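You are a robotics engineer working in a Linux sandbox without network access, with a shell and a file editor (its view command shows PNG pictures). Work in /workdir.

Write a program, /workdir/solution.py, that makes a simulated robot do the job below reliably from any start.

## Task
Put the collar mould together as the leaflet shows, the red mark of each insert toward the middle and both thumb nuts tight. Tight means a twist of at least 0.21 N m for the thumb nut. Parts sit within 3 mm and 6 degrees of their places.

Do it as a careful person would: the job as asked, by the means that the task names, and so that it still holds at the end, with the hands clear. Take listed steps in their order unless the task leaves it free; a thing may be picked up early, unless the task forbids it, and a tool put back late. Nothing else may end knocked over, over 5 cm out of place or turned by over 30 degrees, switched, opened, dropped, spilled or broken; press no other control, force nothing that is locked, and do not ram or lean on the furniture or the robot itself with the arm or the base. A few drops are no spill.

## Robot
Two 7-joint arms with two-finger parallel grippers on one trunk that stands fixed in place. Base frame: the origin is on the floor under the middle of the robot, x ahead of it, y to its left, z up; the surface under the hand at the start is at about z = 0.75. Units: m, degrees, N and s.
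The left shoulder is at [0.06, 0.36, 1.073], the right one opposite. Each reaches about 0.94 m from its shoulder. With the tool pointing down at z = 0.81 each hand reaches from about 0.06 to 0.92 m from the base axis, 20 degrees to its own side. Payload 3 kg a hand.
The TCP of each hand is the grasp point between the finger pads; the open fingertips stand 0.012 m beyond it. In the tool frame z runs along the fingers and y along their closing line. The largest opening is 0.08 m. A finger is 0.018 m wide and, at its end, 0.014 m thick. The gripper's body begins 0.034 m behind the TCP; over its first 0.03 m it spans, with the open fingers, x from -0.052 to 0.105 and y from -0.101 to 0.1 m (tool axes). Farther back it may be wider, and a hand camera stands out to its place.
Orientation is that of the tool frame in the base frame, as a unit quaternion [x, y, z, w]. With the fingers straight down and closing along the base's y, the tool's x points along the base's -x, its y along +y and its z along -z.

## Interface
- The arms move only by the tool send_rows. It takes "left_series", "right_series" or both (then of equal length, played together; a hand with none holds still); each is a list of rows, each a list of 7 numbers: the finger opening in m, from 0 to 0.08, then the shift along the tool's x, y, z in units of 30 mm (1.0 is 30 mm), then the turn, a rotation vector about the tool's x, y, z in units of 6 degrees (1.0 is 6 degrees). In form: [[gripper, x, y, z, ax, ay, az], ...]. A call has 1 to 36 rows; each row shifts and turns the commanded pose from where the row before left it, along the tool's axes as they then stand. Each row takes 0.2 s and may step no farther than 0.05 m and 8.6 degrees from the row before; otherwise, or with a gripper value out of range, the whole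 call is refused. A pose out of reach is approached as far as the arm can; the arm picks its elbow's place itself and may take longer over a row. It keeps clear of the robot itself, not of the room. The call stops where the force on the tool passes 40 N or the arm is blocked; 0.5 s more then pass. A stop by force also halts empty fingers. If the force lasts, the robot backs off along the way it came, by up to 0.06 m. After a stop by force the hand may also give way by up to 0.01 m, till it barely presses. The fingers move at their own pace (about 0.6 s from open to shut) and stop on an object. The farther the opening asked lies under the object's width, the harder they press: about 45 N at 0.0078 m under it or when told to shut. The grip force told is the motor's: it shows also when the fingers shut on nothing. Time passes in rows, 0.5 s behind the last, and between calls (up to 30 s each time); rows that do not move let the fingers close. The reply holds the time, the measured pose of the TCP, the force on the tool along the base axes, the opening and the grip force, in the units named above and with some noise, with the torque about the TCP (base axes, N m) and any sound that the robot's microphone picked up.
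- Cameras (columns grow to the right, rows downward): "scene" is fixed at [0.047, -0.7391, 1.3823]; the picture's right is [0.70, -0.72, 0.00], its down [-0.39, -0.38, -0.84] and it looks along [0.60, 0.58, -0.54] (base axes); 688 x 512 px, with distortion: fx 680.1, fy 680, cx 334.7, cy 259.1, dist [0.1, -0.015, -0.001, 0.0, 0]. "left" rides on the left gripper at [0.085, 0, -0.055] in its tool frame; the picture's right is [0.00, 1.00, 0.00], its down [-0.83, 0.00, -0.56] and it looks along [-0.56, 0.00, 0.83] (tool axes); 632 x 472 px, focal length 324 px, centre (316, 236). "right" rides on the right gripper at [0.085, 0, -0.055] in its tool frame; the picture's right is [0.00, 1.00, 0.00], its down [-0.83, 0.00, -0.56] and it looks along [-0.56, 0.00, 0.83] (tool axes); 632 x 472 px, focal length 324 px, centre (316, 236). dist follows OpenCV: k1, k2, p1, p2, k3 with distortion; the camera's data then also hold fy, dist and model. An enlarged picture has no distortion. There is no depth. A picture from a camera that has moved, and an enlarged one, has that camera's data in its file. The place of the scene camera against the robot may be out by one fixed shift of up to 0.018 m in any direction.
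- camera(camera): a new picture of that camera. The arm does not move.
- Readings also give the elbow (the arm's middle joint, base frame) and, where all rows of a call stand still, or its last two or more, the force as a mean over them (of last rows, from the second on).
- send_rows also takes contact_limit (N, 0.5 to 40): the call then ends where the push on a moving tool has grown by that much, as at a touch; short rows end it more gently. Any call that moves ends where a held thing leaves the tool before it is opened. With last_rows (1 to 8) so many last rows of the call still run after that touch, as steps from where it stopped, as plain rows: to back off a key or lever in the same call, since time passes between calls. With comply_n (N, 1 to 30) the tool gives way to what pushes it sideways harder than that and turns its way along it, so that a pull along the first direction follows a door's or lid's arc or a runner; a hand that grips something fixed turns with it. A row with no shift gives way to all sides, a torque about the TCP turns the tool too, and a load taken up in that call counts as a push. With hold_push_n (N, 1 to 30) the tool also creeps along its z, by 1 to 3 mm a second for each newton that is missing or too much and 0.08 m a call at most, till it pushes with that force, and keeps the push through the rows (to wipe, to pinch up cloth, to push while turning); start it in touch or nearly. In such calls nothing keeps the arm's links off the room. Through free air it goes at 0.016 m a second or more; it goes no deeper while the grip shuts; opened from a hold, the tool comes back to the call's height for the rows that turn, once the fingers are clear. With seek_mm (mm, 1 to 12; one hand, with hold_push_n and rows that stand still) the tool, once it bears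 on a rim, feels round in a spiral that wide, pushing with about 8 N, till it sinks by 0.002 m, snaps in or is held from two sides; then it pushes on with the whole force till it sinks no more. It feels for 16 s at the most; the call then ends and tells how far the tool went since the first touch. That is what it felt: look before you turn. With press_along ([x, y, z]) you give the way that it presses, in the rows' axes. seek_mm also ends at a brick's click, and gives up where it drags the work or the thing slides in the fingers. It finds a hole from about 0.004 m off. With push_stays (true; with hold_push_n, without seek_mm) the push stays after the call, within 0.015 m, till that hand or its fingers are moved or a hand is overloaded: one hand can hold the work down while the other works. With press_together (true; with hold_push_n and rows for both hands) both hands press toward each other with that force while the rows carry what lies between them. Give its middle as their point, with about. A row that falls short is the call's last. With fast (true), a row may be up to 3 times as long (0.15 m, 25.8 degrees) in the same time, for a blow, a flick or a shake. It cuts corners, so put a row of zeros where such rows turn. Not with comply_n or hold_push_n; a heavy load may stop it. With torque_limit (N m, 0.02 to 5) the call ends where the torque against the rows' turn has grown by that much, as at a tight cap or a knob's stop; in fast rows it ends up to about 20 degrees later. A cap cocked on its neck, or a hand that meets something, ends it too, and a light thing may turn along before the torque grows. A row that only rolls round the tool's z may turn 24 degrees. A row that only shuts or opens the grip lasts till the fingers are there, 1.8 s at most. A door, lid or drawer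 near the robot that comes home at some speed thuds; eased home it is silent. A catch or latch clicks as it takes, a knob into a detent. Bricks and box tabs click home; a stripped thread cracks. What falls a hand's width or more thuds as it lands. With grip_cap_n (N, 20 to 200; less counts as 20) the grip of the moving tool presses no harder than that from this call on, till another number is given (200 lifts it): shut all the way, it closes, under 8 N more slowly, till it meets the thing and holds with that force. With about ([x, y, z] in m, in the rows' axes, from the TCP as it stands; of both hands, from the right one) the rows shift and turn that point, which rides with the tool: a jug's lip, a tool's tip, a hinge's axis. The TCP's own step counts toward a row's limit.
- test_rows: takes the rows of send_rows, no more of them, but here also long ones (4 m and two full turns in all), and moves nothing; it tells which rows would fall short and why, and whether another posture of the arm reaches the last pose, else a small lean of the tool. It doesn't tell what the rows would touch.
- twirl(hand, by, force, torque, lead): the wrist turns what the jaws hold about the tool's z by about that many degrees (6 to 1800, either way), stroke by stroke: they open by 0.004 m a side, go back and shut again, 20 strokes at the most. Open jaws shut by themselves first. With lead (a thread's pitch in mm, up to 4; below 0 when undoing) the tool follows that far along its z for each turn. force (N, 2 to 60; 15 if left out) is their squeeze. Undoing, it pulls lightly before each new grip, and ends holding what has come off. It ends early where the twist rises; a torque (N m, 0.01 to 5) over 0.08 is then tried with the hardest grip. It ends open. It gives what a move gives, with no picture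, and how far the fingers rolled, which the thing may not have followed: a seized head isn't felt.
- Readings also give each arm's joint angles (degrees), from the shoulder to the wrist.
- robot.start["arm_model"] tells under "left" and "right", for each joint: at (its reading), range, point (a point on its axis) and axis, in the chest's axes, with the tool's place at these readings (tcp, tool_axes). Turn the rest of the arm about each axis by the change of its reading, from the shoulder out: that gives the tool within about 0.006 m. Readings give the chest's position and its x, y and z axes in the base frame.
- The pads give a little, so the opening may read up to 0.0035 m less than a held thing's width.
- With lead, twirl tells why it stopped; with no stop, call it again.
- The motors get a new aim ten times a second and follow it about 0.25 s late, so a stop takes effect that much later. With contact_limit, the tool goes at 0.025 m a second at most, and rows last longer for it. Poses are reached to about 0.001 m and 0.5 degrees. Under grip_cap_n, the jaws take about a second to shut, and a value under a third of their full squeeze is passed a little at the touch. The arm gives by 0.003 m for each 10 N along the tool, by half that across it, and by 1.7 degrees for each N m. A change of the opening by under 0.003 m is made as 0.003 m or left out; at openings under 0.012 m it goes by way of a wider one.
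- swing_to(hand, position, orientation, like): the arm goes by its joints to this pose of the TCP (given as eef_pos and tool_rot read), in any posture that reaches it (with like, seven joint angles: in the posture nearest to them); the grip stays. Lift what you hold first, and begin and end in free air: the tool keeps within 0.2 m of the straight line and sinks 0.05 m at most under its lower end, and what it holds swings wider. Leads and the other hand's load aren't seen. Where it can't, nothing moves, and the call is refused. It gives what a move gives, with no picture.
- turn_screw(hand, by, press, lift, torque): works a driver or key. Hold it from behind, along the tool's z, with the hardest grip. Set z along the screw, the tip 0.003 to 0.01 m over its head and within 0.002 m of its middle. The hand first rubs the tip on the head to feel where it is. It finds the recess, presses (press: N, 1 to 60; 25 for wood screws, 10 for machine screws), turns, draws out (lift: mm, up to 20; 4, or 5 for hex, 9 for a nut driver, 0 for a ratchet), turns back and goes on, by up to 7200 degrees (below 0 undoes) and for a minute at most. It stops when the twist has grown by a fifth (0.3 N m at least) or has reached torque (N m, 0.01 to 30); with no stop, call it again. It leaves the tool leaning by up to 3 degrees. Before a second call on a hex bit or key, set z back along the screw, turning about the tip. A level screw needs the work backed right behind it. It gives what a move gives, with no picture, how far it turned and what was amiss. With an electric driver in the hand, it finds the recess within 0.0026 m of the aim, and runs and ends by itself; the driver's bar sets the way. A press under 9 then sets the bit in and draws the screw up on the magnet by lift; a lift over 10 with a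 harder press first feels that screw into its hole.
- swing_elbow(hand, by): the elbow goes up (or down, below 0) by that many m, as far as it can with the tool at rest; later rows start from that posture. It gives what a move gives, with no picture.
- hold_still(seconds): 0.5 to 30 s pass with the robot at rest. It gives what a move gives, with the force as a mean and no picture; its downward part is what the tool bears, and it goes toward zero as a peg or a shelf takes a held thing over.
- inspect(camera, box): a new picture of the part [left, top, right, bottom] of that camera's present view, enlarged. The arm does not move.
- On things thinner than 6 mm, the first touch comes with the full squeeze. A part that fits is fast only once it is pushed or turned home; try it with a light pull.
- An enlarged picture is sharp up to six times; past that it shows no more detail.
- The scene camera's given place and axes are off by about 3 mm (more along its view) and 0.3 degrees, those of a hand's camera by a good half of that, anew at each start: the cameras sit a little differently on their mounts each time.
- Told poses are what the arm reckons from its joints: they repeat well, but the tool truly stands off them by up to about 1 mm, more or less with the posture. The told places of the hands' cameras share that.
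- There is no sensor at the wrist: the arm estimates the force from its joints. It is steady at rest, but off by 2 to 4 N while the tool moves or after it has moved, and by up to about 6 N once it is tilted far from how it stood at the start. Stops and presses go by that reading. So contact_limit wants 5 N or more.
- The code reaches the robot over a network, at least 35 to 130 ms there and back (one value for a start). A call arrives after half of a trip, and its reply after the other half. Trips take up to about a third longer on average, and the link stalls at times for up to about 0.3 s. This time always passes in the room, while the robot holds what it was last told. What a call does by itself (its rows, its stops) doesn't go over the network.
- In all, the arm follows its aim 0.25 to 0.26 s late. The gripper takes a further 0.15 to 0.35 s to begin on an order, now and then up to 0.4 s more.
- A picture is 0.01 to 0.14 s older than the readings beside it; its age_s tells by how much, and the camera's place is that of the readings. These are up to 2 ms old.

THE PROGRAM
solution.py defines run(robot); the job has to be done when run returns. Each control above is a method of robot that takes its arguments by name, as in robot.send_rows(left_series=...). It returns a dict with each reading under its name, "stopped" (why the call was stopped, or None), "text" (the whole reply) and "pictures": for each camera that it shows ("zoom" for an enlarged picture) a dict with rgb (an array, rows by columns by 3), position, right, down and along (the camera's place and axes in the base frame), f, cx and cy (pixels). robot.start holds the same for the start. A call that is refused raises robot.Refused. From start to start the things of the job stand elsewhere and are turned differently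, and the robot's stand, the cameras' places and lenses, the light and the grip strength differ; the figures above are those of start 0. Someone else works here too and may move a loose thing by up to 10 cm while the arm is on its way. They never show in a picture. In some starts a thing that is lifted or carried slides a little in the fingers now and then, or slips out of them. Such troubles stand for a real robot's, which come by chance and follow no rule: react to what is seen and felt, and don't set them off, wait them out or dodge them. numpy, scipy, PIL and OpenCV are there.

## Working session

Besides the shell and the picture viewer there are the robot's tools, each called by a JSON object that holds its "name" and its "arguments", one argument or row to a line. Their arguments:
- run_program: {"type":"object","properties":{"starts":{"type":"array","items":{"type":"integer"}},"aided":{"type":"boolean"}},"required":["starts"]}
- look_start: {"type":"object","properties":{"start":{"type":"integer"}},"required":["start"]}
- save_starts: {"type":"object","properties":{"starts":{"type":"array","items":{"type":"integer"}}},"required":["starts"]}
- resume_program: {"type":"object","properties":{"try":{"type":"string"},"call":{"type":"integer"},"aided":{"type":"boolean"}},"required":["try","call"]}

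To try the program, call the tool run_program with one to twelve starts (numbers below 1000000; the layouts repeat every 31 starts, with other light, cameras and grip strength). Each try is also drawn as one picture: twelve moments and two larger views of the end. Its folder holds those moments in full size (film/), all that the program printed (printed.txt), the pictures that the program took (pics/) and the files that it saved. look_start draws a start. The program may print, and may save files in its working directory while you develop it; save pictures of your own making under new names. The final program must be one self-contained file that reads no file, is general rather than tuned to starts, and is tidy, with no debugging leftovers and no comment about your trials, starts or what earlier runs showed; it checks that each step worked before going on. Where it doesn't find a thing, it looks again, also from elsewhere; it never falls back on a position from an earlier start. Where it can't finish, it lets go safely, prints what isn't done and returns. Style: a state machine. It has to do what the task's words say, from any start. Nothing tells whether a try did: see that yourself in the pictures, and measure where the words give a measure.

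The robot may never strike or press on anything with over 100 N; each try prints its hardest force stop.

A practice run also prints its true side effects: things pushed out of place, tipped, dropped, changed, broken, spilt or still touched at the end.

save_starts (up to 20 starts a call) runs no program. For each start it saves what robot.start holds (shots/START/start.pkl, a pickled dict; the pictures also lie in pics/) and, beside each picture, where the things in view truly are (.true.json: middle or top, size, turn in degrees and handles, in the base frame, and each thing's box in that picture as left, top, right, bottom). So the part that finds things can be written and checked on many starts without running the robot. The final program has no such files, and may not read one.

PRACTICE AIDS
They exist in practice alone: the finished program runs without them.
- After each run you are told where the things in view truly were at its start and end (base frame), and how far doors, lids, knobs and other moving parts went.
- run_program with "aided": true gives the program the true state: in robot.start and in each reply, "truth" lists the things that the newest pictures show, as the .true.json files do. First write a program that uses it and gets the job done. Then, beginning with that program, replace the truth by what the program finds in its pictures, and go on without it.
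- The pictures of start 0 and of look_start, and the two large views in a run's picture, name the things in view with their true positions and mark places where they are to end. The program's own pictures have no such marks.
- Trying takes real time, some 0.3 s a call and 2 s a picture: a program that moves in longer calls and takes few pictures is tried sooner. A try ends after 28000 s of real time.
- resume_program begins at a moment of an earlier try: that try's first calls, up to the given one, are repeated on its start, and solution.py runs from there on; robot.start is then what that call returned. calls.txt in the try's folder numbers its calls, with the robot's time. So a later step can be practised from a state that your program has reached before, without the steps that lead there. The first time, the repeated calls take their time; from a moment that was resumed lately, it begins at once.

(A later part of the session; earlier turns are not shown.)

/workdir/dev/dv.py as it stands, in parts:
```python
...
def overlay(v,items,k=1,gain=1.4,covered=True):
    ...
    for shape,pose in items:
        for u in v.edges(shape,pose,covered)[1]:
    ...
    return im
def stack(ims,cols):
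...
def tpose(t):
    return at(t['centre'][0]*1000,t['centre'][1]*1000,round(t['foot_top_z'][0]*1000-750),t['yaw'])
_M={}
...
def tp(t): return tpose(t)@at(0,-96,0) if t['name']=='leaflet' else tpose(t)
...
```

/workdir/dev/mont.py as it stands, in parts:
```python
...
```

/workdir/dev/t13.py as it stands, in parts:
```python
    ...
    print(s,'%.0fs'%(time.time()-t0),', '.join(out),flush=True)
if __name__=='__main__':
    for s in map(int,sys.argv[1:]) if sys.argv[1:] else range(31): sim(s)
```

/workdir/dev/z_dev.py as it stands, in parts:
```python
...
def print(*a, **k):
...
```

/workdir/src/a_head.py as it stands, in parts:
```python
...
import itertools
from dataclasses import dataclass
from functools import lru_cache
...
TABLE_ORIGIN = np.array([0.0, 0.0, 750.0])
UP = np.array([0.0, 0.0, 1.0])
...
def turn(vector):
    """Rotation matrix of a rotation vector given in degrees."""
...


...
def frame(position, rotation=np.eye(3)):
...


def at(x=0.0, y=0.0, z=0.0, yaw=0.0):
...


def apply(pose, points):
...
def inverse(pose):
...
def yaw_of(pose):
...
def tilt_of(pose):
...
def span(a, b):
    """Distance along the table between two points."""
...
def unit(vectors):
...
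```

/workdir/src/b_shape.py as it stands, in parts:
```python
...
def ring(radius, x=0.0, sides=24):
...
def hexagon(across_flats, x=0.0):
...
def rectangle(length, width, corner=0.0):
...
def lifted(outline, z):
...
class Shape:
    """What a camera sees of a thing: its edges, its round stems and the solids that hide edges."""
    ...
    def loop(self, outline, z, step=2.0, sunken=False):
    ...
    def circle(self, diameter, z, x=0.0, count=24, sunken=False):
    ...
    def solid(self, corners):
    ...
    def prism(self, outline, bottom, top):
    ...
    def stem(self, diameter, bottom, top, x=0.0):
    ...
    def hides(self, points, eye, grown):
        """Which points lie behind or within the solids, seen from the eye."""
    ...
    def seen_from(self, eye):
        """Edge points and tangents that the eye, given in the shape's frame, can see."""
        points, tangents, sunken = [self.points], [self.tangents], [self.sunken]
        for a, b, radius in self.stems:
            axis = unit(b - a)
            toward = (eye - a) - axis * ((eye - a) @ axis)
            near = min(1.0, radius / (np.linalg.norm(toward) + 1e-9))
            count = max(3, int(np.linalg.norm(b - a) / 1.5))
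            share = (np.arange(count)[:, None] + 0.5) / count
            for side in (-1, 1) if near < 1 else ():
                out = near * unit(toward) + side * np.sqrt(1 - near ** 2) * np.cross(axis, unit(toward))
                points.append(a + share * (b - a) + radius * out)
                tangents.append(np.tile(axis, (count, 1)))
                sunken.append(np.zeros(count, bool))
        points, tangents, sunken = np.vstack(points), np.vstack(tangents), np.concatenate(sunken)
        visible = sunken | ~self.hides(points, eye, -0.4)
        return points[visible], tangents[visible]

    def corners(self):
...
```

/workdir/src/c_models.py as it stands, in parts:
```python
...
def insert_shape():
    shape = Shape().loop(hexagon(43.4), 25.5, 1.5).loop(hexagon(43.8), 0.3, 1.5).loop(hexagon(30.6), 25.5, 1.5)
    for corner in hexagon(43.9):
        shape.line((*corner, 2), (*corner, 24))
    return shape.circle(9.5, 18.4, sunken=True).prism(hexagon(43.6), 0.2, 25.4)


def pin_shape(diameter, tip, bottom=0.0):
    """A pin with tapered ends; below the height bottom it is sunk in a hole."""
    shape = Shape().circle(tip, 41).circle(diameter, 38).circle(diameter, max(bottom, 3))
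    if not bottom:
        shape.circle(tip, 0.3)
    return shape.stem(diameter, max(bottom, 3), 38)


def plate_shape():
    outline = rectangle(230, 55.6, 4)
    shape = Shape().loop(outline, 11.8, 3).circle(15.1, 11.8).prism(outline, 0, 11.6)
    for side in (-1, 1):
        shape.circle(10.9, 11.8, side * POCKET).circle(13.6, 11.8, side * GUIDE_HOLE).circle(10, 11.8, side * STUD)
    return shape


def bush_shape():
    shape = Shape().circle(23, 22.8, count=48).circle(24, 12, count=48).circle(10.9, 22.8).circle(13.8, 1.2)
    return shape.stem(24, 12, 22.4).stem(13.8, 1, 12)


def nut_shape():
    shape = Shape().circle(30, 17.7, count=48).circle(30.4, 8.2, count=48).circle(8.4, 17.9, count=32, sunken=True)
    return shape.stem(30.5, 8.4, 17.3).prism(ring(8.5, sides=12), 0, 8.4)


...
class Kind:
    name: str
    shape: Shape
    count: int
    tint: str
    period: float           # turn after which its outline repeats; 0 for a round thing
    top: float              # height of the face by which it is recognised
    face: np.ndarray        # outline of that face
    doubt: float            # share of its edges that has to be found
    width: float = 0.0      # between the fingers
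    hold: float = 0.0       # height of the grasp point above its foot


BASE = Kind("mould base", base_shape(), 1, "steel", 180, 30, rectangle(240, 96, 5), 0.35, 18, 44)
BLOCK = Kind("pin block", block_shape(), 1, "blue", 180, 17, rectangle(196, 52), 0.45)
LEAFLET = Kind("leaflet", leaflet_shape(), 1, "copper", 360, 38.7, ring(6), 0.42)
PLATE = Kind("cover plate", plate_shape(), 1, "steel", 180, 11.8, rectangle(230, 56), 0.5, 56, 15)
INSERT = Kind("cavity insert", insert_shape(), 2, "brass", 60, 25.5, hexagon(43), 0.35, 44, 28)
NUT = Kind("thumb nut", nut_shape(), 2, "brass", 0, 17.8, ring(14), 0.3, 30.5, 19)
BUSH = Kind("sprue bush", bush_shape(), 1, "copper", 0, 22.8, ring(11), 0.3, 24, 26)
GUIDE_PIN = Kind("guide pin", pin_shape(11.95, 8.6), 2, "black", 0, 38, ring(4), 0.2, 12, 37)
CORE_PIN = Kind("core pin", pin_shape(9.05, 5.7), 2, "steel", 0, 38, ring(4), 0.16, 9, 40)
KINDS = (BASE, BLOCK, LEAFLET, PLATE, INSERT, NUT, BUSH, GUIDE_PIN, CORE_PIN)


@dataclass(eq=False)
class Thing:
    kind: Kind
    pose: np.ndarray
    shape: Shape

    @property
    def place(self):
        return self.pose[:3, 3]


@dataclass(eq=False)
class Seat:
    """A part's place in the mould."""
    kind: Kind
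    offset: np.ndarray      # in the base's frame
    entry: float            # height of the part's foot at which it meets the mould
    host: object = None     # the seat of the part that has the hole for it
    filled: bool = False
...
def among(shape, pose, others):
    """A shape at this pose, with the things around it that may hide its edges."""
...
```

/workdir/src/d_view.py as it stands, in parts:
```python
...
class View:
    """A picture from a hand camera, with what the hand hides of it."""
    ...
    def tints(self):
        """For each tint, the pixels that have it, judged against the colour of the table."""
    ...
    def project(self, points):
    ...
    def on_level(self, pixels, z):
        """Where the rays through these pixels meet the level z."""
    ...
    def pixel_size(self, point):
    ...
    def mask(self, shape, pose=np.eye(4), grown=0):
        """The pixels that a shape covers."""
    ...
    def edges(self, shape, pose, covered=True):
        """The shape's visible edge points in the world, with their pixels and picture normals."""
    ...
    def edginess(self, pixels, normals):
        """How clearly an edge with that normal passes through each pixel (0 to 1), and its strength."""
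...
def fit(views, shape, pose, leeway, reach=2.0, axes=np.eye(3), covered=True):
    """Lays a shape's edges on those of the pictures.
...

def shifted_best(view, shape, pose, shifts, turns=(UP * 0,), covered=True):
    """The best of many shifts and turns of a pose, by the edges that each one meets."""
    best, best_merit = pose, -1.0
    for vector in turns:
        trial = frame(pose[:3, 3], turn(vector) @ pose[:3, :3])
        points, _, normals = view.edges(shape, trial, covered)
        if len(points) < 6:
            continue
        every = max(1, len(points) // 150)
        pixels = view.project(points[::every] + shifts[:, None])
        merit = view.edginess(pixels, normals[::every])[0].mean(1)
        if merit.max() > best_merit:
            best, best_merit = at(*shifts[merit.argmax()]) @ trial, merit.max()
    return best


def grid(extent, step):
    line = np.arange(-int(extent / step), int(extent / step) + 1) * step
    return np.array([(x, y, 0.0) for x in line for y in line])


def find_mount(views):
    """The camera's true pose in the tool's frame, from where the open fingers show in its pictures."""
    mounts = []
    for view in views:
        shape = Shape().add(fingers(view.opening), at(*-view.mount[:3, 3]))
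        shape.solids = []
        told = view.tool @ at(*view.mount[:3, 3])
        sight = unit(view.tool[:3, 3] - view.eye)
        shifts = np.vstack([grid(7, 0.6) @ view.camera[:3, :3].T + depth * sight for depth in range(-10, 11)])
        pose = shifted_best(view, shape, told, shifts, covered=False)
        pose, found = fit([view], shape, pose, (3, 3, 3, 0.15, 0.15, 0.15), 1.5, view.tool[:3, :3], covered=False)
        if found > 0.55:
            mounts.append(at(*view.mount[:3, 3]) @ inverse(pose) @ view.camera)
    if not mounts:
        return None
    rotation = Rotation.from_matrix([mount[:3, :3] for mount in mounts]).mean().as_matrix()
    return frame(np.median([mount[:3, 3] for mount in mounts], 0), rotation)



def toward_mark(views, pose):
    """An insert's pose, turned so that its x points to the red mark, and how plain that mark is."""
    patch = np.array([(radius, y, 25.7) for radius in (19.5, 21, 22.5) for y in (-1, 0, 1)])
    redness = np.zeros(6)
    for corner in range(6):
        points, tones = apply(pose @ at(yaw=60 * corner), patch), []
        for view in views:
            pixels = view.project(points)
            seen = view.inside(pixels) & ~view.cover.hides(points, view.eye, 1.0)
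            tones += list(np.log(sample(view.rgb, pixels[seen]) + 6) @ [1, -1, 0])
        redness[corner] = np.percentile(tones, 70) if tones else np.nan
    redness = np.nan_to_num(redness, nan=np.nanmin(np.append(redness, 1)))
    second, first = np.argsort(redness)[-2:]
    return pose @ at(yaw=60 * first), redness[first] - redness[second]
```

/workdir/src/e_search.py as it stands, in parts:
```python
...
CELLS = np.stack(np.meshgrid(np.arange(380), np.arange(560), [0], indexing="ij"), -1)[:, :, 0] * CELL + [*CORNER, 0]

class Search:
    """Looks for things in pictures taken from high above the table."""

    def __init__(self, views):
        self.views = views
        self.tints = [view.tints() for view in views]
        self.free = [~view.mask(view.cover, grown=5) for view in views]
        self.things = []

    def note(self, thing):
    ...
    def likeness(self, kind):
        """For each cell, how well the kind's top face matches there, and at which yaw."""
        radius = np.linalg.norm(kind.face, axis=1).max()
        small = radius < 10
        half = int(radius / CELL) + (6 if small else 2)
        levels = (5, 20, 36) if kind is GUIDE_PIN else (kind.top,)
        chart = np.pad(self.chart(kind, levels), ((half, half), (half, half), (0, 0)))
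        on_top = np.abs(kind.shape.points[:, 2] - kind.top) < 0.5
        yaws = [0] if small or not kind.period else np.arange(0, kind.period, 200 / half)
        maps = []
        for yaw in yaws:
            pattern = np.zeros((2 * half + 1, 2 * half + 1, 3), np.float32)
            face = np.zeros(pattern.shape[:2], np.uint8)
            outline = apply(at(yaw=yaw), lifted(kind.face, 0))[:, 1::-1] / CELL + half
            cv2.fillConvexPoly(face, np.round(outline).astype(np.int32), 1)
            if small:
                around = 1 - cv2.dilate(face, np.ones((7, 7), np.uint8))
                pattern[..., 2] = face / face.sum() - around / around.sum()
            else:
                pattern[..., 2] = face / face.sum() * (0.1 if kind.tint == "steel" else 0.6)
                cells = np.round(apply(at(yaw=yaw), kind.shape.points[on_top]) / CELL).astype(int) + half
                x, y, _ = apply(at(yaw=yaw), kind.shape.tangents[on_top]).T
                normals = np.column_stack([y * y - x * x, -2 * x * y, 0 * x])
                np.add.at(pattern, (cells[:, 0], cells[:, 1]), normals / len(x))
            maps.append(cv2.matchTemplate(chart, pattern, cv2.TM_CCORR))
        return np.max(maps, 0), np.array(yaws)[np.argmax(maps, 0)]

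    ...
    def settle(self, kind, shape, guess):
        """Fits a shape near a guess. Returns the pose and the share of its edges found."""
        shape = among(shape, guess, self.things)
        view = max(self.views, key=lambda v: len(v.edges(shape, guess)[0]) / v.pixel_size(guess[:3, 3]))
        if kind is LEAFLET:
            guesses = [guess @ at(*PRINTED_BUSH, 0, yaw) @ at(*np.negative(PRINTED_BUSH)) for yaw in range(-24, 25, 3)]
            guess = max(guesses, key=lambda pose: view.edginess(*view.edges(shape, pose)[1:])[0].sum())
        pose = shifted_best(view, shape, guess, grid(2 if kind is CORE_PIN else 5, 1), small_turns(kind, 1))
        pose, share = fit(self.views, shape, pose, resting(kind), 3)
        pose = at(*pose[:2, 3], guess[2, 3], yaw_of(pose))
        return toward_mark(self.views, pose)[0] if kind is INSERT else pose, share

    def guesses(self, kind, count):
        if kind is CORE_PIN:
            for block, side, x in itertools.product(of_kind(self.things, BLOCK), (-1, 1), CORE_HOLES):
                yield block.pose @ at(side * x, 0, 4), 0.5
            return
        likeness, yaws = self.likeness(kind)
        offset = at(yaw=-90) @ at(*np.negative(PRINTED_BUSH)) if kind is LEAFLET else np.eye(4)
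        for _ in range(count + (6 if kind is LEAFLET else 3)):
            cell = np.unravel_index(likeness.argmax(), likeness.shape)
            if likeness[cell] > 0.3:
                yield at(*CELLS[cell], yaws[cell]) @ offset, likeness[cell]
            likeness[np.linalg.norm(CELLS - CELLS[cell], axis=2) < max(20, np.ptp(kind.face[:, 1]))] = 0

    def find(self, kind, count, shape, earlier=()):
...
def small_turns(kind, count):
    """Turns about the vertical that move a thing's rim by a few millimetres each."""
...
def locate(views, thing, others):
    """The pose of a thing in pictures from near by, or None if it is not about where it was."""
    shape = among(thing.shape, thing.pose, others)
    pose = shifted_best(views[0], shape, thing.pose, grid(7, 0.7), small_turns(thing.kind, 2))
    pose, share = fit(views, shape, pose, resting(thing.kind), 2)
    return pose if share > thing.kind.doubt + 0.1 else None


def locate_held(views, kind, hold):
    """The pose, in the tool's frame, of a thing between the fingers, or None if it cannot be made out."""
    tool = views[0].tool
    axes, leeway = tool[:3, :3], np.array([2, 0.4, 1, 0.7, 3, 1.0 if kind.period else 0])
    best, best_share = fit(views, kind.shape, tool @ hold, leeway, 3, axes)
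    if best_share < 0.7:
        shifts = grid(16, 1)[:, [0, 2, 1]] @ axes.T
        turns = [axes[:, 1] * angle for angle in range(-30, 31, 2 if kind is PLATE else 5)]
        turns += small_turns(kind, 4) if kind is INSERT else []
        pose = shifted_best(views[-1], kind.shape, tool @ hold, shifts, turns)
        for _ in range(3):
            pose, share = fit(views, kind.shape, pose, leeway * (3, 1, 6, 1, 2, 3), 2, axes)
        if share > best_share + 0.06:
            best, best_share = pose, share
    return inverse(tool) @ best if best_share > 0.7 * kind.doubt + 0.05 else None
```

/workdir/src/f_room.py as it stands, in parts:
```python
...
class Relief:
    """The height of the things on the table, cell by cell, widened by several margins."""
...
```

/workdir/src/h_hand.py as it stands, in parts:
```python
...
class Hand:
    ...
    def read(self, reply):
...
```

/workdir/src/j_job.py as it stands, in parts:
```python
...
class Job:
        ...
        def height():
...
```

```bash
cd /workdir && python - <<'EOF'
p='src/b_shape.py'; s=open(p).read()
s=s.replace("        visible = sunken | ~self.hides(points, eye, -0.4)\n","        visible = (sunken & (unit(eye - points)[:, 2] > 0.3)) | ~self.hides(points, eye, -0.4)\n")
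s=s.rstrip()+"\n"
open(p,'w').write(s)
p='src/c_models.py'; s=open(p).read()
s=s.replace("    return shape.circle(9.5, 18.4, sunken=True).prism(","    return shape.circle(9.5, 18.4, sunken=True).circle(9.5, 0.2).prism(")
s=s.replace("    return shape.stem(24, 12, 22.4).stem(13.8, 1, 12)","    return shape.circle(12, 0.2).stem(24, 12, 22.4).stem(13.8, 0.4, 12)")
s=s.replace("    return shape.stem(30.5, 8.4, 17.3).prism(ring(8.5, sides=12), 0, 8.4)","    return shape.circle(17, 0.2, count=32).circle(8.4, 0.2).stem(30.5, 8.4, 17.3).stem(17, 0.2, 8.4)")
s=s.replace('''    hold: float = 0.0       # height of the grasp point above its foot
''','''    hold: float = 0.0       # height of the grasp point above its foot
    sunk: float = 0.0       # length of its foot that the fingers have to leave free
    tilts: tuple = (0,)     # at which it can come to rest

    @property
    def middle(self):
        return UP * self.shape.points[:, 2].max() / 2
''')
s=s.replace('hexagon(43), 0.35, 44, 28)','hexagon(43), 0.35, 44, 28, 4, (0, 90, 180))')
s=s.replace('0.3, 30.5, 19)','0.3, 30.5, 19, 7, (0, 48, 90, 180))').replace('0.3, 24, 26)','0.3, 24, 26, 12, (0, 67, 90, 180))')
s=s.replace('0.2, 12, 37)','0.2, 12, 37, 16, (0, 90))').replace('0.16, 9, 40)','0.16, 9, 40, 18, (0, 90))')
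s=s.replace('''BUSH, GUIDE_PIN, CORE_PIN)
''','''BUSH, GUIDE_PIN, CORE_PIN)
PINS = (GUIDE_PIN, CORE_PIN)


def grounded(kind, rotation):
    """The pose of a part that is turned like this and rests on the table, its middle over the origin."""
    x, y, _ = rotation @ kind.middle
    return frame([-x, -y, -(kind.shape.corners() @ rotation[2]).min()], rotation)


@lru_cache(None)
def at_rest(kind, tilt):
    return grounded(kind, turn([0, tilt, 0]) @ turn(UP * 30 * (kind is INSERT and tilt == 90)))
''')
s=s.replace('''        return self.pose[:3, 3]
''','''        return self.pose[:3, 3]

    @property
    def middle(self):
        return apply(self.pose, self.kind.middle)

    @property
    def toppled(self):
        return tilt_of(self.pose) > 25
''')
open(p,'w').write(s)
p='src/d_view.py'; s=open(p).read()
a=s.index("def shifted_best("); b=s.index("def grid(")
s=s[:a]+'''def shifted_best(view, shape, poses, shifts, covered=True):
    """The best of many shifts of these poses, by the edges that each one meets."""
    best, best_merit = poses[0], -1.0
    for pose in poses:
        points, _, normals = view.edges(shape, pose, covered)
        if len(points) < 6:
            continue
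        every = max(1, len(points) // 150)
        pixels = view.project(points[::every] + shifts[:, None])
        merit = view.edginess(pixels, normals[::every])[0].mean(1)
        if merit.max() > best_merit:
            best, best_merit = at(*shifts[merit.argmax()]) @ pose, merit.max()
    return best


def turned(pose, vectors):
    """A pose turned about its origin by each of these rotation vectors."""
    return [frame(pose[:3, 3], turn(vector) @ pose[:3, :3]) for vector in vectors]


'''+s[b:]
s=s.replace("shifted_best(view, shape, told, shifts, covered=False)","shifted_best(view, shape, [told], shifts, covered=False)").replace("\n\n\n\ndef toward","\n\n\ndef toward")
open(p,'w').write(s)
p='src/e_search.py'; s=open(p).read()
s=s.replace("shifted_best(view, shape, guess, grid(2 if kind is CORE_PIN else 5, 1), small_turns(kind, 1))","shifted_best(view, shape, turned(guess, small_turns(kind, 1)), grid(2 if kind is CORE_PIN else 5, 1))")
s=s.replace("shifted_best(views[0], shape, thing.pose, grid(7, 0.7), small_turns(thing.kind, 2))","shifted_best(views[0], shape, turned(thing.pose, small_turns(thing.kind, 2)), grid(7, 0.7))")
s=s.replace("shifted_best(views[-1], kind.shape, tool @ hold, shifts, turns)","shifted_best(views[-1], kind.shape, turned(tool @ hold, turns), shifts)")
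open(p,'w').write(s)
EOF
cat > dev/t31.py <<'EOF'
from dv import *
import time,re,ast
K={k.name:k for k in KINDS}
def cases():
    out=[]
    for run in ('026_start3','026_start12','026_start14','027_start2','027_start9','027_start20','027_start27'):
        S=pickle.load(open(f'/workdir/runs/{run}/sh.pkl','rb'))
        T=[ast.literal_eval(l[6:]) for l in open(f'/workdir/runs/{run}/log.txt') if l.startswith('TRUTH')]
        C=[x for x in S if x[0]=='close']; H=[View(*x[1:5]) for x in S if x[0]=='high']
        cs=[]
        for a,b in zip(C[::2],C[1::2]):
            V=[View(*a[1:5]),View(*b[1:5])]
            t=min(T,key=lambda t:np.linalg.norm(np.array(t['centre'])*1000-TABLE_ORIGIN-V[0].tool[:3,3]-[10,0,-85]))
            c=np.array(t['centre'])*1000-TABLE_ORIGIN
            others=[Thing(K[o['name']],tp(o),K[o['name']].shape) for o in T if o is not t and o['name'] in K and o['tilt']<5 and span(np.array(o['centre'])*1000,c)>3]
            cs.append((V,K[t['name']],c,t,others))
        out.append((run,H,T,cs))
    return out
if __name__=='__main__':
  def locate_anyhow(views,kind,point,others):
    pixel=views[0].project(point); relief=Relief(others); res=[]
    floors={0,*np.round(relief.height(point+grid(12,12),1))}&{0,17,30,42,54}
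    tint=views[1].tints() if 0 else views[0].tints()
    for floor,tilt in itertools.product(floors,kind.tilts):
        rest=at(z=floor)@at_rest(kind,tilt)
        x,y,_=views[0].on_level(pixel,apply(rest,kind.middle)[2])
        yaws=np.arange(0,180 if kind in PINS else 360,5 if kind in PINS else 9) if tilt%180 else np.arange(0,kind.period or 1,4)
        pose=shifted_best(views[0],kind.shape,[at(x,y,0,yaw)@rest for yaw in yaws],grid(10,1))
        sh=among(kind.shape,pose,others)
        for _ in range(2): pose,share=fit(views,sh,pose,(2,2,.8,3,3,5),2)
        m=views[0].mask(kind.shape,pose); big=views[0].mask(kind.shape,pose,grown=14); tn=tint[kind.tint]
        for o in others: tn=tn&~(views[0].mask(o.shape,o.pose,1)&~m)
        iou=(m&tn).sum()/max(1,(m|(tn&big)).sum())
        res.append((share,iou,floor,tilt,pose,sum(len(v.edges(sh,pose)[0]) for v in views)))
    return res
  ims=[]
  for run,H,T,cs in cases():
    for V,kind,c,t,others in cs:
        t0=time.time(); res=locate_anyhow(V,kind,c+[3,-4,0],others); res.sort(key=lambda r:-r[0]-r[1]*(kind is not CORE_PIN))
        b=res[0]
        print(run[:3],kind.name[:6],'true',t['tilt'],int(c[2]),'err %.1f tilt %.0f'%(np.linalg.norm(apply(b[4],kind.middle)-c),tilt_of(b[4])),'|',' '.join('%d/%d:%.2f,%.2f'%(r[2],r[3],r[0],r[1]) for r in res[:4]),'%.0fs'%(time.time()-t0))
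        if t['tilt']>5: ims.append(cv2.resize(overlay(V[1],[(kind.shape,b[4])])[60:-60,130:-130],(250,236),interpolation=cv2.INTER_AREA))
  stack(ims,7)
EOF
cd dev && python t31.py
```

```text
026 cavity true 0 43 err 2.4 tilt 0 | 30/0:0.90,0.91 30/180:0.82,0.91 30/90:0.54,0.83 0/90:0.42,0.86 2s
026 guide  true 90 6 err 2.1 tilt 91 | 0/90:0.82,0.88 0/0:0.29,0.34 0s
026 cavity true 180 13 err 1.8 tilt 179 | 0/180:0.88,0.92 0/0:0.64,0.92 0/90:0.38,0.82 1s
026 core p true 90 5 err 3.1 tilt 90 | 0/90:0.55,0.24 0/0:0.22,0.32 0s
026 guide  true 90 6 err 2.1 tilt 91 | 0/90:0.82,0.88 0/0:0.33,0.35 0s
026 sprue  true 0 11 err 1.8 tilt 0 | 0/0:0.93,0.94 0/67:0.69,0.93 0/180:0.46,0.62 0/90:0.50,0.44 1s
026 thumb  true 48 13 err 1.8 tilt 47 | 0/48:0.79,0.90 0/90:0.55,0.85 0/0:0.50,0.54 0/180:0.44,0.52 1s
026 thumb  true 90 16 err 1.0 tilt 88 | 0/90:0.65,0.92 0/48:0.45,0.48 0/0:0.40,0.49 0/180:0.41,0.43 1s
026 cavity true 180 13 err 14.5 tilt 89 | 0/90:0.38,0.00 0/180:0.22,0.00 0/0:0.20,0.00 1s
026 core p true 54 30 err 24.6 tilt 2 | 30/0:0.56,0.55 42/0:0.48,0.55 30/90:0.44,0.17 0/0:0.42,0.60 1s
026 guide  true 90 6 err 1.7 tilt 91 | 0/90:0.81,0.73 0/0:0.53,0.63 0s
026 cavity true 90 38 err 19.7 tilt 85 | 0/90:0.70,0.90 30/90:0.48,0.65 30/180:0.46,0.64 30/0:0.38,0.64 2s
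026 core p true 90 5 err 21.5 tilt 91 | 17/90:0.46,0.30 0/90:0.43,0.25 17/0:0.38,0.35 0/0:0.36,0.33 1s
026 guide  true 90 6 err 0.6 tilt 90 | 0/90:0.78,0.89 0/0:0.61,0.70 0s
026 sprue  true 0 11 err 1.1 tilt 0 | 0/0:0.96,0.92 0/67:0.68,0.92 0/90:0.49,0.70 0/180:0.52,0.62 1s
026 thumb  true 0 9 err 0.8 tilt 1 | 0/0:0.81,0.90 0/48:0.46,0.84 0/180:0.48,0.66 0/90:0.43,0.46 1s
026 thumb  true 48 13 err 0.8 tilt 45 | 0/48:0.67,0.84 0/180:0.49,0.54 0/0:0.45,0.52 0/90:0.50,0.40 1s
026 cavity true 11 43 err 0.5 tilt 10 | 30/0:0.90,0.89 0/0:0.67,0.96 30/180:0.70,0.88 0/90:0.38,0.92 2s
026 core p true 90 5 err 4.3 tilt 91 | 0/90:0.55,0.24 0/0:0.25,0.26 0s
026 guide  true 90 6 err 0.9 tilt 91 | 0/90:0.80,0.90 0/0:0.25,0.35 0s
026 cavity true 0 13 err 0.8 tilt 1 | 0/0:0.94,0.86 0/180:0.86,0.86 0/90:0.46,0.69 1s
026 core p true 0 50 err 2.8 tilt 1 | 30/0:0.83,1.00 0/0:0.41,1.00 30/90:0.41,1.00 0/90:0.00,1.00 1s
026 guide  true 90 6 err 2.2 tilt 94 | 0/90:0.74,0.88 0/0:0.29,0.31 0s
026 sprue  true 0 11 err 0.2 tilt 0 | 0/0:0.97,0.92 0/67:0.72,0.92 0/180:0.46,0.61 0/90:0.52,0.44 1s
026 thumb  true 0 9 err 0.7 tilt 1 | 0/0:0.82,0.92 0/48:0.61,0.88 0/180:0.48,0.67 0/90:0.43,0.60 1s
026 thumb  true 180 9 err 0.7 tilt 178 | 0/180:0.77,0.91 0/0:0.59,0.83 0/48:0.56,0.77 0/90:0.45,0.86 1s
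027 core p true 90 21 err 2.3 tilt 89 | 17/90:0.52,0.46 0/0:0.36,0.17 17/0:0.25,0.17 0/90:0.00,0.49 1s
027 core p true 90 22 err 0.4 tilt 89 | 17/90:0.56,0.94 0/0:0.17,0.26 17/0:0.16,0.17 0/90:0.00,0.66 1s
027 sprue  true 180 11 err 0.8 tilt 179 | 0/180:0.85,0.90 0/67:0.54,0.86 0/0:0.56,0.83 0/90:0.49,0.79 1s
027 thumb  true 0 9 err 1.0 tilt 2 | 0/0:0.80,0.87 0/48:0.50,0.79 0/180:0.47,0.63 0/90:0.50,0.44 1s
027 core p true 90 5 err 3.8 tilt 90 | 0/90:0.54,0.28 30/90:0.47,0.37 30/0:0.33,0.39 0/0:0.23,0.31 1s
027 guide  true 90 6 err 0.4 tilt 90 | 0/90:0.60,0.82 0/0:0.21,0.28 0s
027 core p true 90 22 err 2.1 tilt 90 | 17/90:0.54,0.57 17/0:0.25,0.14 0/0:0.18,0.24 0/90:0.00,0.48 1s
027 sprue  true 90 12 err 0.7 tilt 89 | 0/90:0.71,0.91 0/180:0.38,0.76 0/0:0.45,0.61 0/67:0.49,0.56 1s
027 thumb  true 180 9 err 1.3 tilt 178 | 0/180:0.77,0.86 0/0:0.67,0.81 0/48:0.58,0.74 0/90:0.44,0.80 1s
027 thumb  true 0 9 err 0.3 tilt 1 | 0/0:0.84,0.88 0/48:0.57,0.82 0/180:0.43,0.63 0/90:0.43,0.42 1s
027 core p true 0 24 err 7.6 tilt 1 | 0/0:0.88,0.25 17/0:0.71,0.23 17/90:0.41,0.29 0/90:0.00,0.20 1s
027 core p true 90 21 err 3.2 tilt 92 | 17/90:0.57,0.56 17/0:0.20,0.29 0/0:0.19,0.18 0/90:0.00,0.61 1s
027 sprue  true 0 11 err 0.4 tilt 0 | 0/0:0.97,0.93 0/67:0.69,0.93 0/180:0.47,0.61 0/90:0.52,0.53 1s
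027 thumb  true 180 9 err 1.0 tilt 178 | 0/180:0.72,0.89 0/0:0.52,0.83 0/48:0.53,0.77 0/90:0.41,0.82 1s
027 thumb  true 0 9 err 1.1 tilt 1 | 0/0:0.82,0.89 0/180:0.48,0.62 0/90:0.44,0.57 0/48:0.62,0.36 1s
027 core p true 90 4 err 1.0 tilt 90 | 0/90:0.60,0.37 17/0:0.49,0.42 17/90:0.32,0.40 0/0:0.31,0.39 1s
027 sprue  true 180 11 err 0.7 tilt 179 | 0/180:0.90,0.91 0/67:0.57,0.87 0/0:0.59,0.84 0/90:0.43,0.81 1s
027 thumb  true 180 9 err 1.5 tilt 177 | 0/180:0.74,0.90 0/0:0.56,0.83 0/90:0.41,0.84 0/48:0.46,0.77 1s
027 thumb  true 48 13 err 2.5 tilt 48 | 0/48:0.81,0.83 0/0:0.57,0.71 0/90:0.43,0.76 0/180:0.41,0.52 1s
```

View /workdir/dev/v.png

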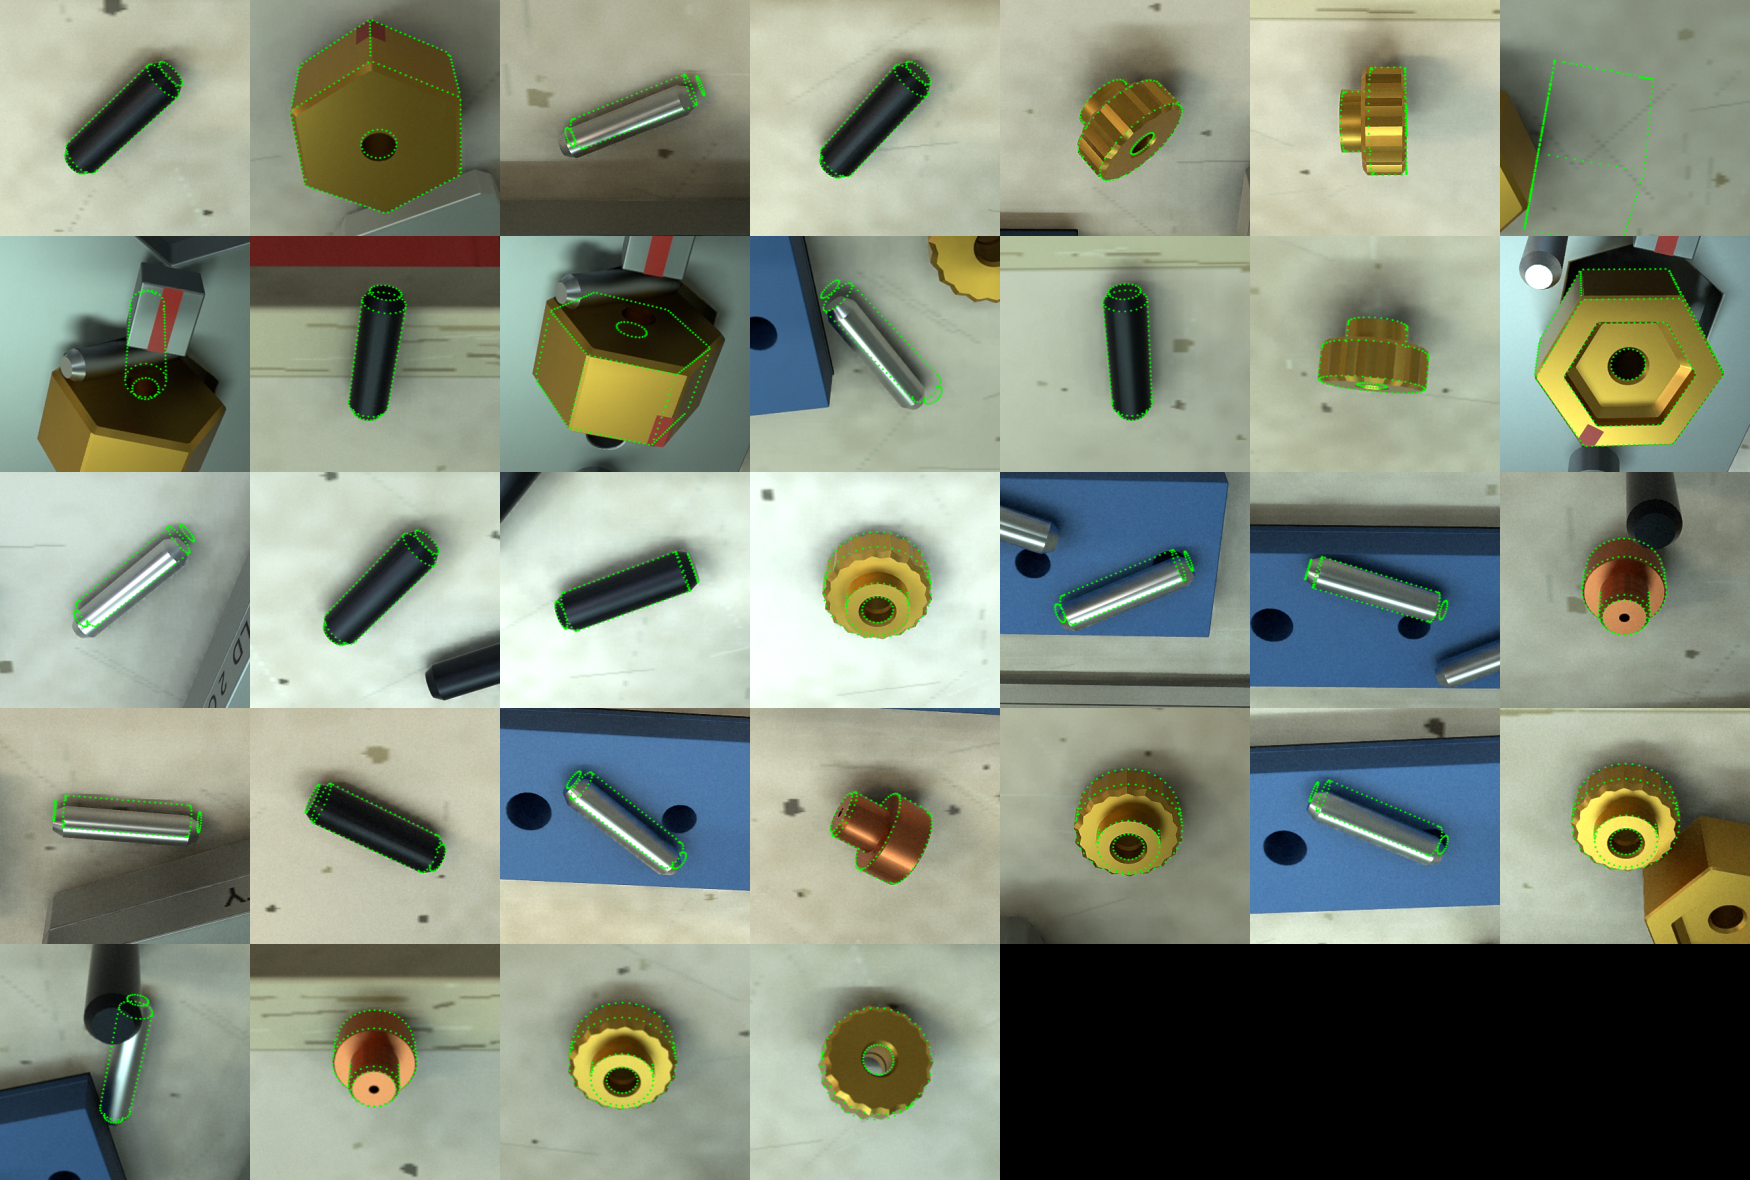

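```bash
cd /workdir/dev && cat > t32.py <<'EOF'
from t31 import *
ims=[]
def sharp(view,shape,poses,shifts,power):
    best=(-1,None)
    for pose in poses:
        points,_,normals=view.edges(shape,pose)
        px=view.project(points+shifts[:,None])
        clear,strength=view.edginess(px,normals)
        d=0.6/view.pixel_size(pose[:3,3])
        side=np.maximum(view.edginess(px+d*normals,normals)[1],view.edginess(px-d*normals,normals)[1]) if power else np.minimum(view.edginess(px+d*normals,normals)[1],view.edginess(px-d*normals,normals)[1])
        m=(clear*np.clip(1-side/(strength+1e-9),0,1)).mean(1)
        if m.max()>best[0]: best=m.max(),at(*shifts[m.argmax()])@pose
    return best
for run,H,T,cs in cases():
    for V,kind,c,t,others in cs:
        if kind is not CORE_PIN or t['tilt']!=90: continue
        floor=17*(c[2]>15); rest=at(z=floor)@at_rest(kind,90)
        out=[]
        p0=shifted_best(V[0],kind.shape,[at(c[0]+3,c[1]-4,0,y)@rest for y in np.arange(0,180,5)],grid(10,1)); m=apply(p0,kind.middle)
        row=[]
        for power in (0,1):
            mer,p=sharp(V[1],kind.shape,[at(*m[:2],0,yaw_of(p0)+d)@rest for d in np.arange(-7.5,8,1.5)],grid(6,.3),power)
            p,share=fit(V,among(kind.shape,p,others),p,(1,1,.5,1,1,2),.8)
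            e=inverse(p)@[*c,1]; out.append('m%.2f s%.2f lat %.1f ax %.1f'%(mer,share,e[1],e[2]-20.5))
            im=overlay(V[1],[(kind.shape,p)],gain=1.3); u=V[1].project(apply(p,kind.middle)).astype(int); ims.append(im[max(0,u[1]-120):u[1]+120,max(0,u[0]-140):u[0]+140])
        print(run,out)
stack(ims,6)
EOF
python t32.py
```

```text
026_start3 ['m0.50 s0.67 lat 1.0 ax 0.8', 'm0.42 s0.67 lat 1.0 ax 0.8']
026_start12 ['m0.56 s0.65 lat -0.3 ax -0.4', 'm0.44 s0.65 lat -0.3 ax -0.4']
026_start14 ['m0.55 s0.65 lat 0.0 ax -0.3', 'm0.41 s0.65 lat 0.0 ax -0.3']
027_start2 ['m0.42 s0.54 lat 0.3 ax 0.7', 'm0.24 s0.54 lat 0.3 ax 0.7']
027_start2 ['m0.44 s0.56 lat 0.0 ax 0.0', 'm0.27 s0.56 lat -0.0 ax 0.1']
027_start9 ['m0.41 s0.57 lat -0.1 ax 0.6', 'm0.34 s0.57 lat -0.1 ax 0.6']
027_start9 ['m0.41 s0.62 lat 0.6 ax 0.6', 'm0.22 s0.63 lat 0.6 ax 0.6']
027_start20 ['m0.43 s0.53 lat 0.1 ax 0.3', 'm0.21 s0.53 lat 0.1 ax 0.3']
027_start27 ['m0.26 s0.64 lat -0.7 ax 0.4', 'm0.14 s0.49 lat 0.2 ax 0.4']
```

View /workdir/dev/v.png

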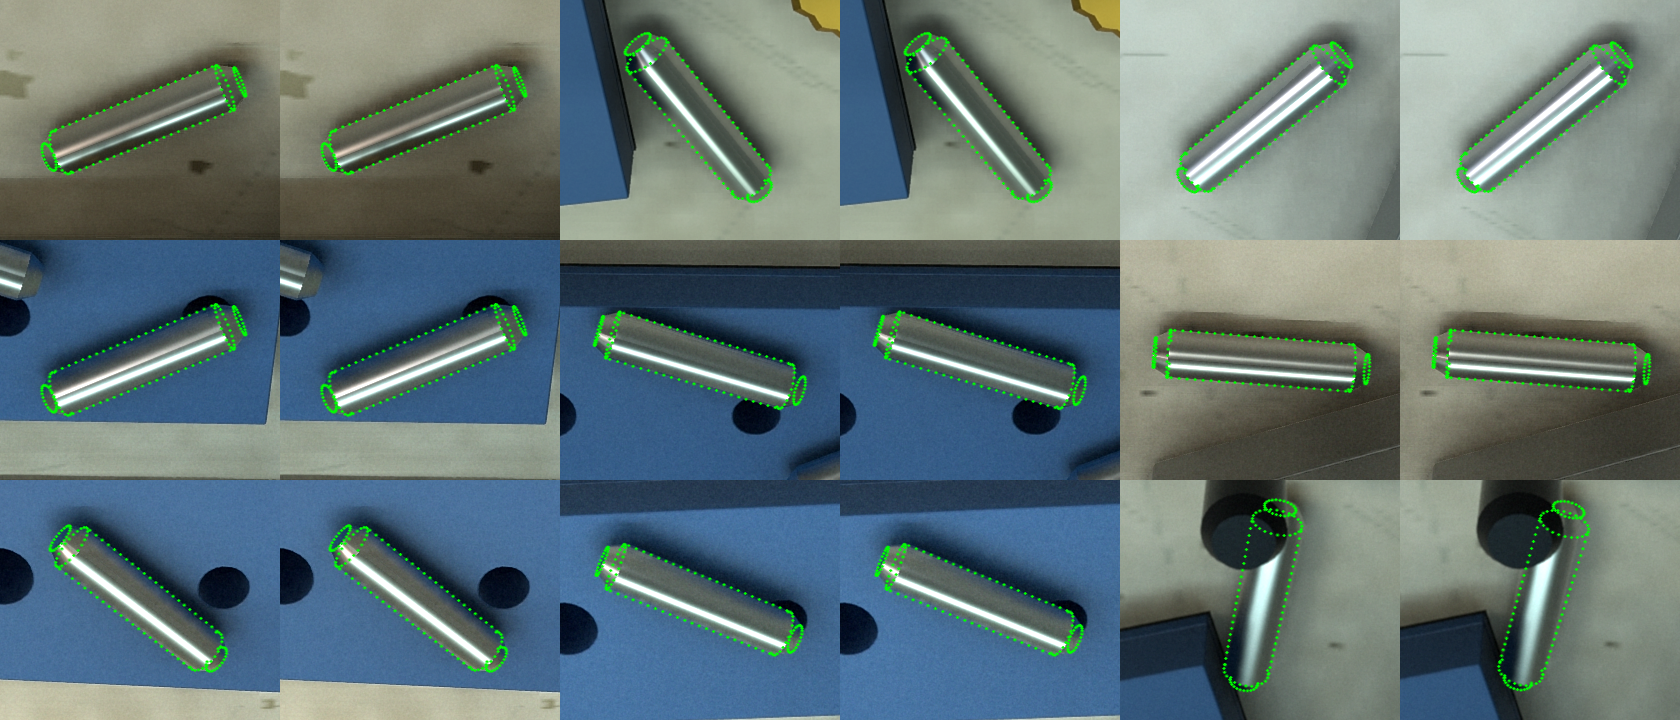

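```bash
cd /workdir && python - <<'EOF'
p='src/c_models.py'; s=open(p).read()
a=s.index("def pin_shape("); b=s.index("def plate_shape")
s=s[:a]+'''def pin_shape(diameter, tip):
    shape = Shape().circle(tip, 41).circle(diameter, 38).circle(diameter, 3).circle(tip, 0.3).stem(diameter, 3, 38)
    levels = ((tip, 0), (diameter, 3), (diameter, 38), (tip, 41))
    return shape.solid(np.vstack([lifted(ring(width / 2, sides=8), z) for width, z in levels]))


'''+s[b:]
open(p,'w').write(s)
p='src/a_head.py'; s=open(p).read()
s=s.replace("from dataclasses import dataclass","from dataclasses import dataclass, replace")
open(p,'w').write(s)
p='src/d_view.py'; s=open(p).read()
s=s.replace('''def shifted_best(view, shape, poses, shifts, covered=True):
    """The best of many shifts of these poses, by the edges that each one meets."""''','''def shifted_best(view, shape, poses, shifts, covered=True, sharp=False):
    """The best of many shifts of these poses, by the edges that each one meets; if sharp, shading does not count."""''')
s=s.replace('''        pixels = view.project(points[::every] + shifts[:, None])
        merit = view.edginess(pixels, normals[::every])[0].mean(1)
''','''        pixels, normals = view.project(points[::every] + shifts[:, None]), normals[::every]
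        merit, strength = view.edginess(pixels, normals)
        if sharp:
            step = 0.6 * normals / view.pixel_size(points[0])
            beside = np.minimum(view.edginess(pixels + step, normals)[1], view.edginess(pixels - step, normals)[1])
            merit *= np.clip(1 - beside / (strength + 1e-9), 0, 1)
        merit = merit.mean(1)
''')
open(p,'w').write(s)
p='src/e_search.py'; s=open(p).read()
s=s.replace('''        levels = (5, 20, 36) if kind is GUIDE_PIN else (kind.top,)
''','''        levels = (5, 20, 36) if kind is GUIDE_PIN else (kind.top,)
''')
s=s.replace('''        for _ in range(count + (6 if kind is LEAFLET else 3)):
            cell = np.unravel_index(likeness.argmax(), likeness.shape)
            if likeness[cell] > 0.3:
                yield at(*CELLS[cell], yaws[cell]) @ offset, likeness[cell]
            likeness[np.linalg.norm(CELLS - CELLS[cell], axis=2) < max(20, np.ptp(kind.face[:, 1]))] = 0
''','''        for cell, value in peaks(likeness, count + (6 if kind is LEAFLET else 3), np.ptp(kind.face[:, 1])):
            if value > 0.3:
                yield at(*CELLS[cell], yaws[cell]) @ offset, value

    def leads(self, kind, floor, where):
        """Points among these cells at which a part may lie anyhow on that floor, each with its likeness."""
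        face = rectangle(40, kind.width) if kind in PINS else kind.face if kind is PLATE else ring(0.47 * kind.width)
        level = floor + min(kind.width / 2, kind.top * 0.7)
        blot = replace(kind, shape=Shape().loop(face, level), face=face, top=level, period=180 * (kind in (PLATE, *PINS)))
        likeness = self.likeness(blot)[0] * where
        return [(value, CELLS[cell] + UP * level) for cell, value in peaks(likeness, 4, kind.width) if value > 0.15]
''')
s=s.replace('''class Search:''','''def peaks(values, count, apart):
    """The highest cells of a map, with their values."""
    values = values.copy()
    for _ in range(count):
        cell = np.unravel_index(values.argmax(), values.shape)
        yield cell, values[cell]
        values[np.linalg.norm(CELLS - CELLS[cell], axis=2) < max(20, apart)] = 0


class Search:''',1)
open(p,'w').write(s)
EOF
cat > dev/t33.py <<'EOF'
from t31 import *
for run,H,T,cs in cases():
    known=[Thing(K[o['name']],tp(o),K[o['name']].shape) for o in T if o['name'] in K and o['tilt']<5 and o['foot_top_z'][0]<.76]
    rel=Relief(known); hh=rel.height(CELLS,1)
    se=Search(H); bare=Search(H)
    for t in known: se.note(t)
    for kind in {K[t['name']] for t in T if t['name'] in K and (t['tilt']>5 or t['foot_top_z'][0]>.76)}:
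        t0=time.time(); L=[]
        for floor in (0,17,30):
            where=(np.abs(hh-floor)<1) if floor else 1
            L+=[(v,p,floor) for v,p in (bare if floor else se).leads(kind,floor,where)]
        L.sort(key=lambda l:-l[0])
        tr=[np.array(t['centre'])*1000-TABLE_ORIGIN for t in T if t['name']==kind.name and (t['tilt']>5 or t['foot_top_z'][0]>.76)]
        print(run,kind.name[:6],len(tr),' '.join(('[%.2f f%d e%.0f]'%(v,f,min(span(p,c) for c in tr)) if min(span(p,c) for c in tr)<15 else '%.2f/%d'%(v,f)) for v,p,f in L[:8]),'%.0fs'%(time.time()-t0))
EOF
cd dev; python t33.py
```

```text
026_start3 thumb  2 [1.03 f0 e2] [0.74 f0 e2] 0.71/30 0.70/0 1s
026_start3 core p 1 0.81/0 0.80/0 0.68/0 0.67/0 0.56/17 0.54/30 0.53/30 0.52/30 1s
026_start3 cavity 2 [1.02 f0 e2] [0.92 f30 e1] 0.66/0 0.50/0 0.18/0 1s
026_start3 guide  2 [0.89 f0 e4] 0.87/0 [0.86 f0 e5] 0.74/0 0.73/30 0.53/17 0.51/17 0.47/17 1s
026_start12 thumb  1 [1.05 f0 e3] 0.73/0 0.70/30 0.62/17 0.31/0 1s
026_start12 cavity 2 [1.02 f0 e0] 0.67/0 [0.59 f30 e5] 0.29/17 0.21/0 0.18/0 1s
026_start12 core p 2 0.84/0 0.81/0 0.67/0 0.67/0 0.62/17 0.62/17 0.61/30 0.61/17 1s
026_start12 guide  2 [0.99 f0 e2] [0.96 f0 e1] 0.75/0 0.74/17 0.74/0 0.49/30 0.40/30 0.39/17 1s
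026_start14 thumb  1 [1.01 f0 e6] 0.97/17 0.73/30 0.24/0 0.19/0 0.17/30 0.16/0 1s
026_start14 cavity 1 [0.86 f30 e2] 0.67/0 0.53/17 0.28/0 0.22/0 0.20/0 1s
026_start14 core p 2 0.80/0 0.70/0 0.66/0 0.66/0 0.62/30 0.58/17 0.58/17 0.57/17 1s
026_start14 guide  2 [0.87 f0 e2] [0.80 f0 e2] 0.78/0 0.77/0 0.62/30 0.50/17 0.47/30 0.45/30 1s
027_start2 sprue  1 [0.82 f0 e2] 0.53/0 0.52/0 0.52/0 0.44/17 0.43/17 0.19/30 1s
027_start2 core p 2 [0.67 f17 e5] 0.65/0 [0.64 f17 e3] 0.64/0 0.63/0 0.63/30 0.63/0 0.61/30 1s
027_start9 thumb  1 [1.06 f0 e2] 0.49/17 0.40/0 0.32/0 0.31/0 1s
027_start9 sprue  1 0.61/0 0.58/0 0.58/0 0.58/0 1s
027_start9 guide  1 [0.96 f0 e0] 0.70/0 0.68/0 0.68/0 0.68/17 0.56/17 0.55/17 0.54/17 1s
027_start9 core p 2 0.80/0 0.70/0 0.68/17 0.67/0 0.67/0 0.66/17 0.65/17 0.64/17 1s
027_start20 thumb  1 0.89/17 [0.74 f0 e3] 0.20/30 0.20/0 0.18/0 0.17/30 1s
027_start20 core p 1 [0.73 f17 e2] 0.65/0 0.64/0 0.62/0 0.61/0 0.61/17 0.59/17 0.59/17 1s
027_start27 thumb  2 [1.08 f0 e2] [0.61 f0 e2] 0.29/0 0.16/0 1s
027_start27 sprue  1 [0.95 f0 e2] 0.58/0 0.56/0 0.54/0 1s
027_start27 core p 1 0.70/0 0.66/0 0.63/0 0.63/0 0.58/30 0.57/30 0.55/30 0.54/17 1s
```

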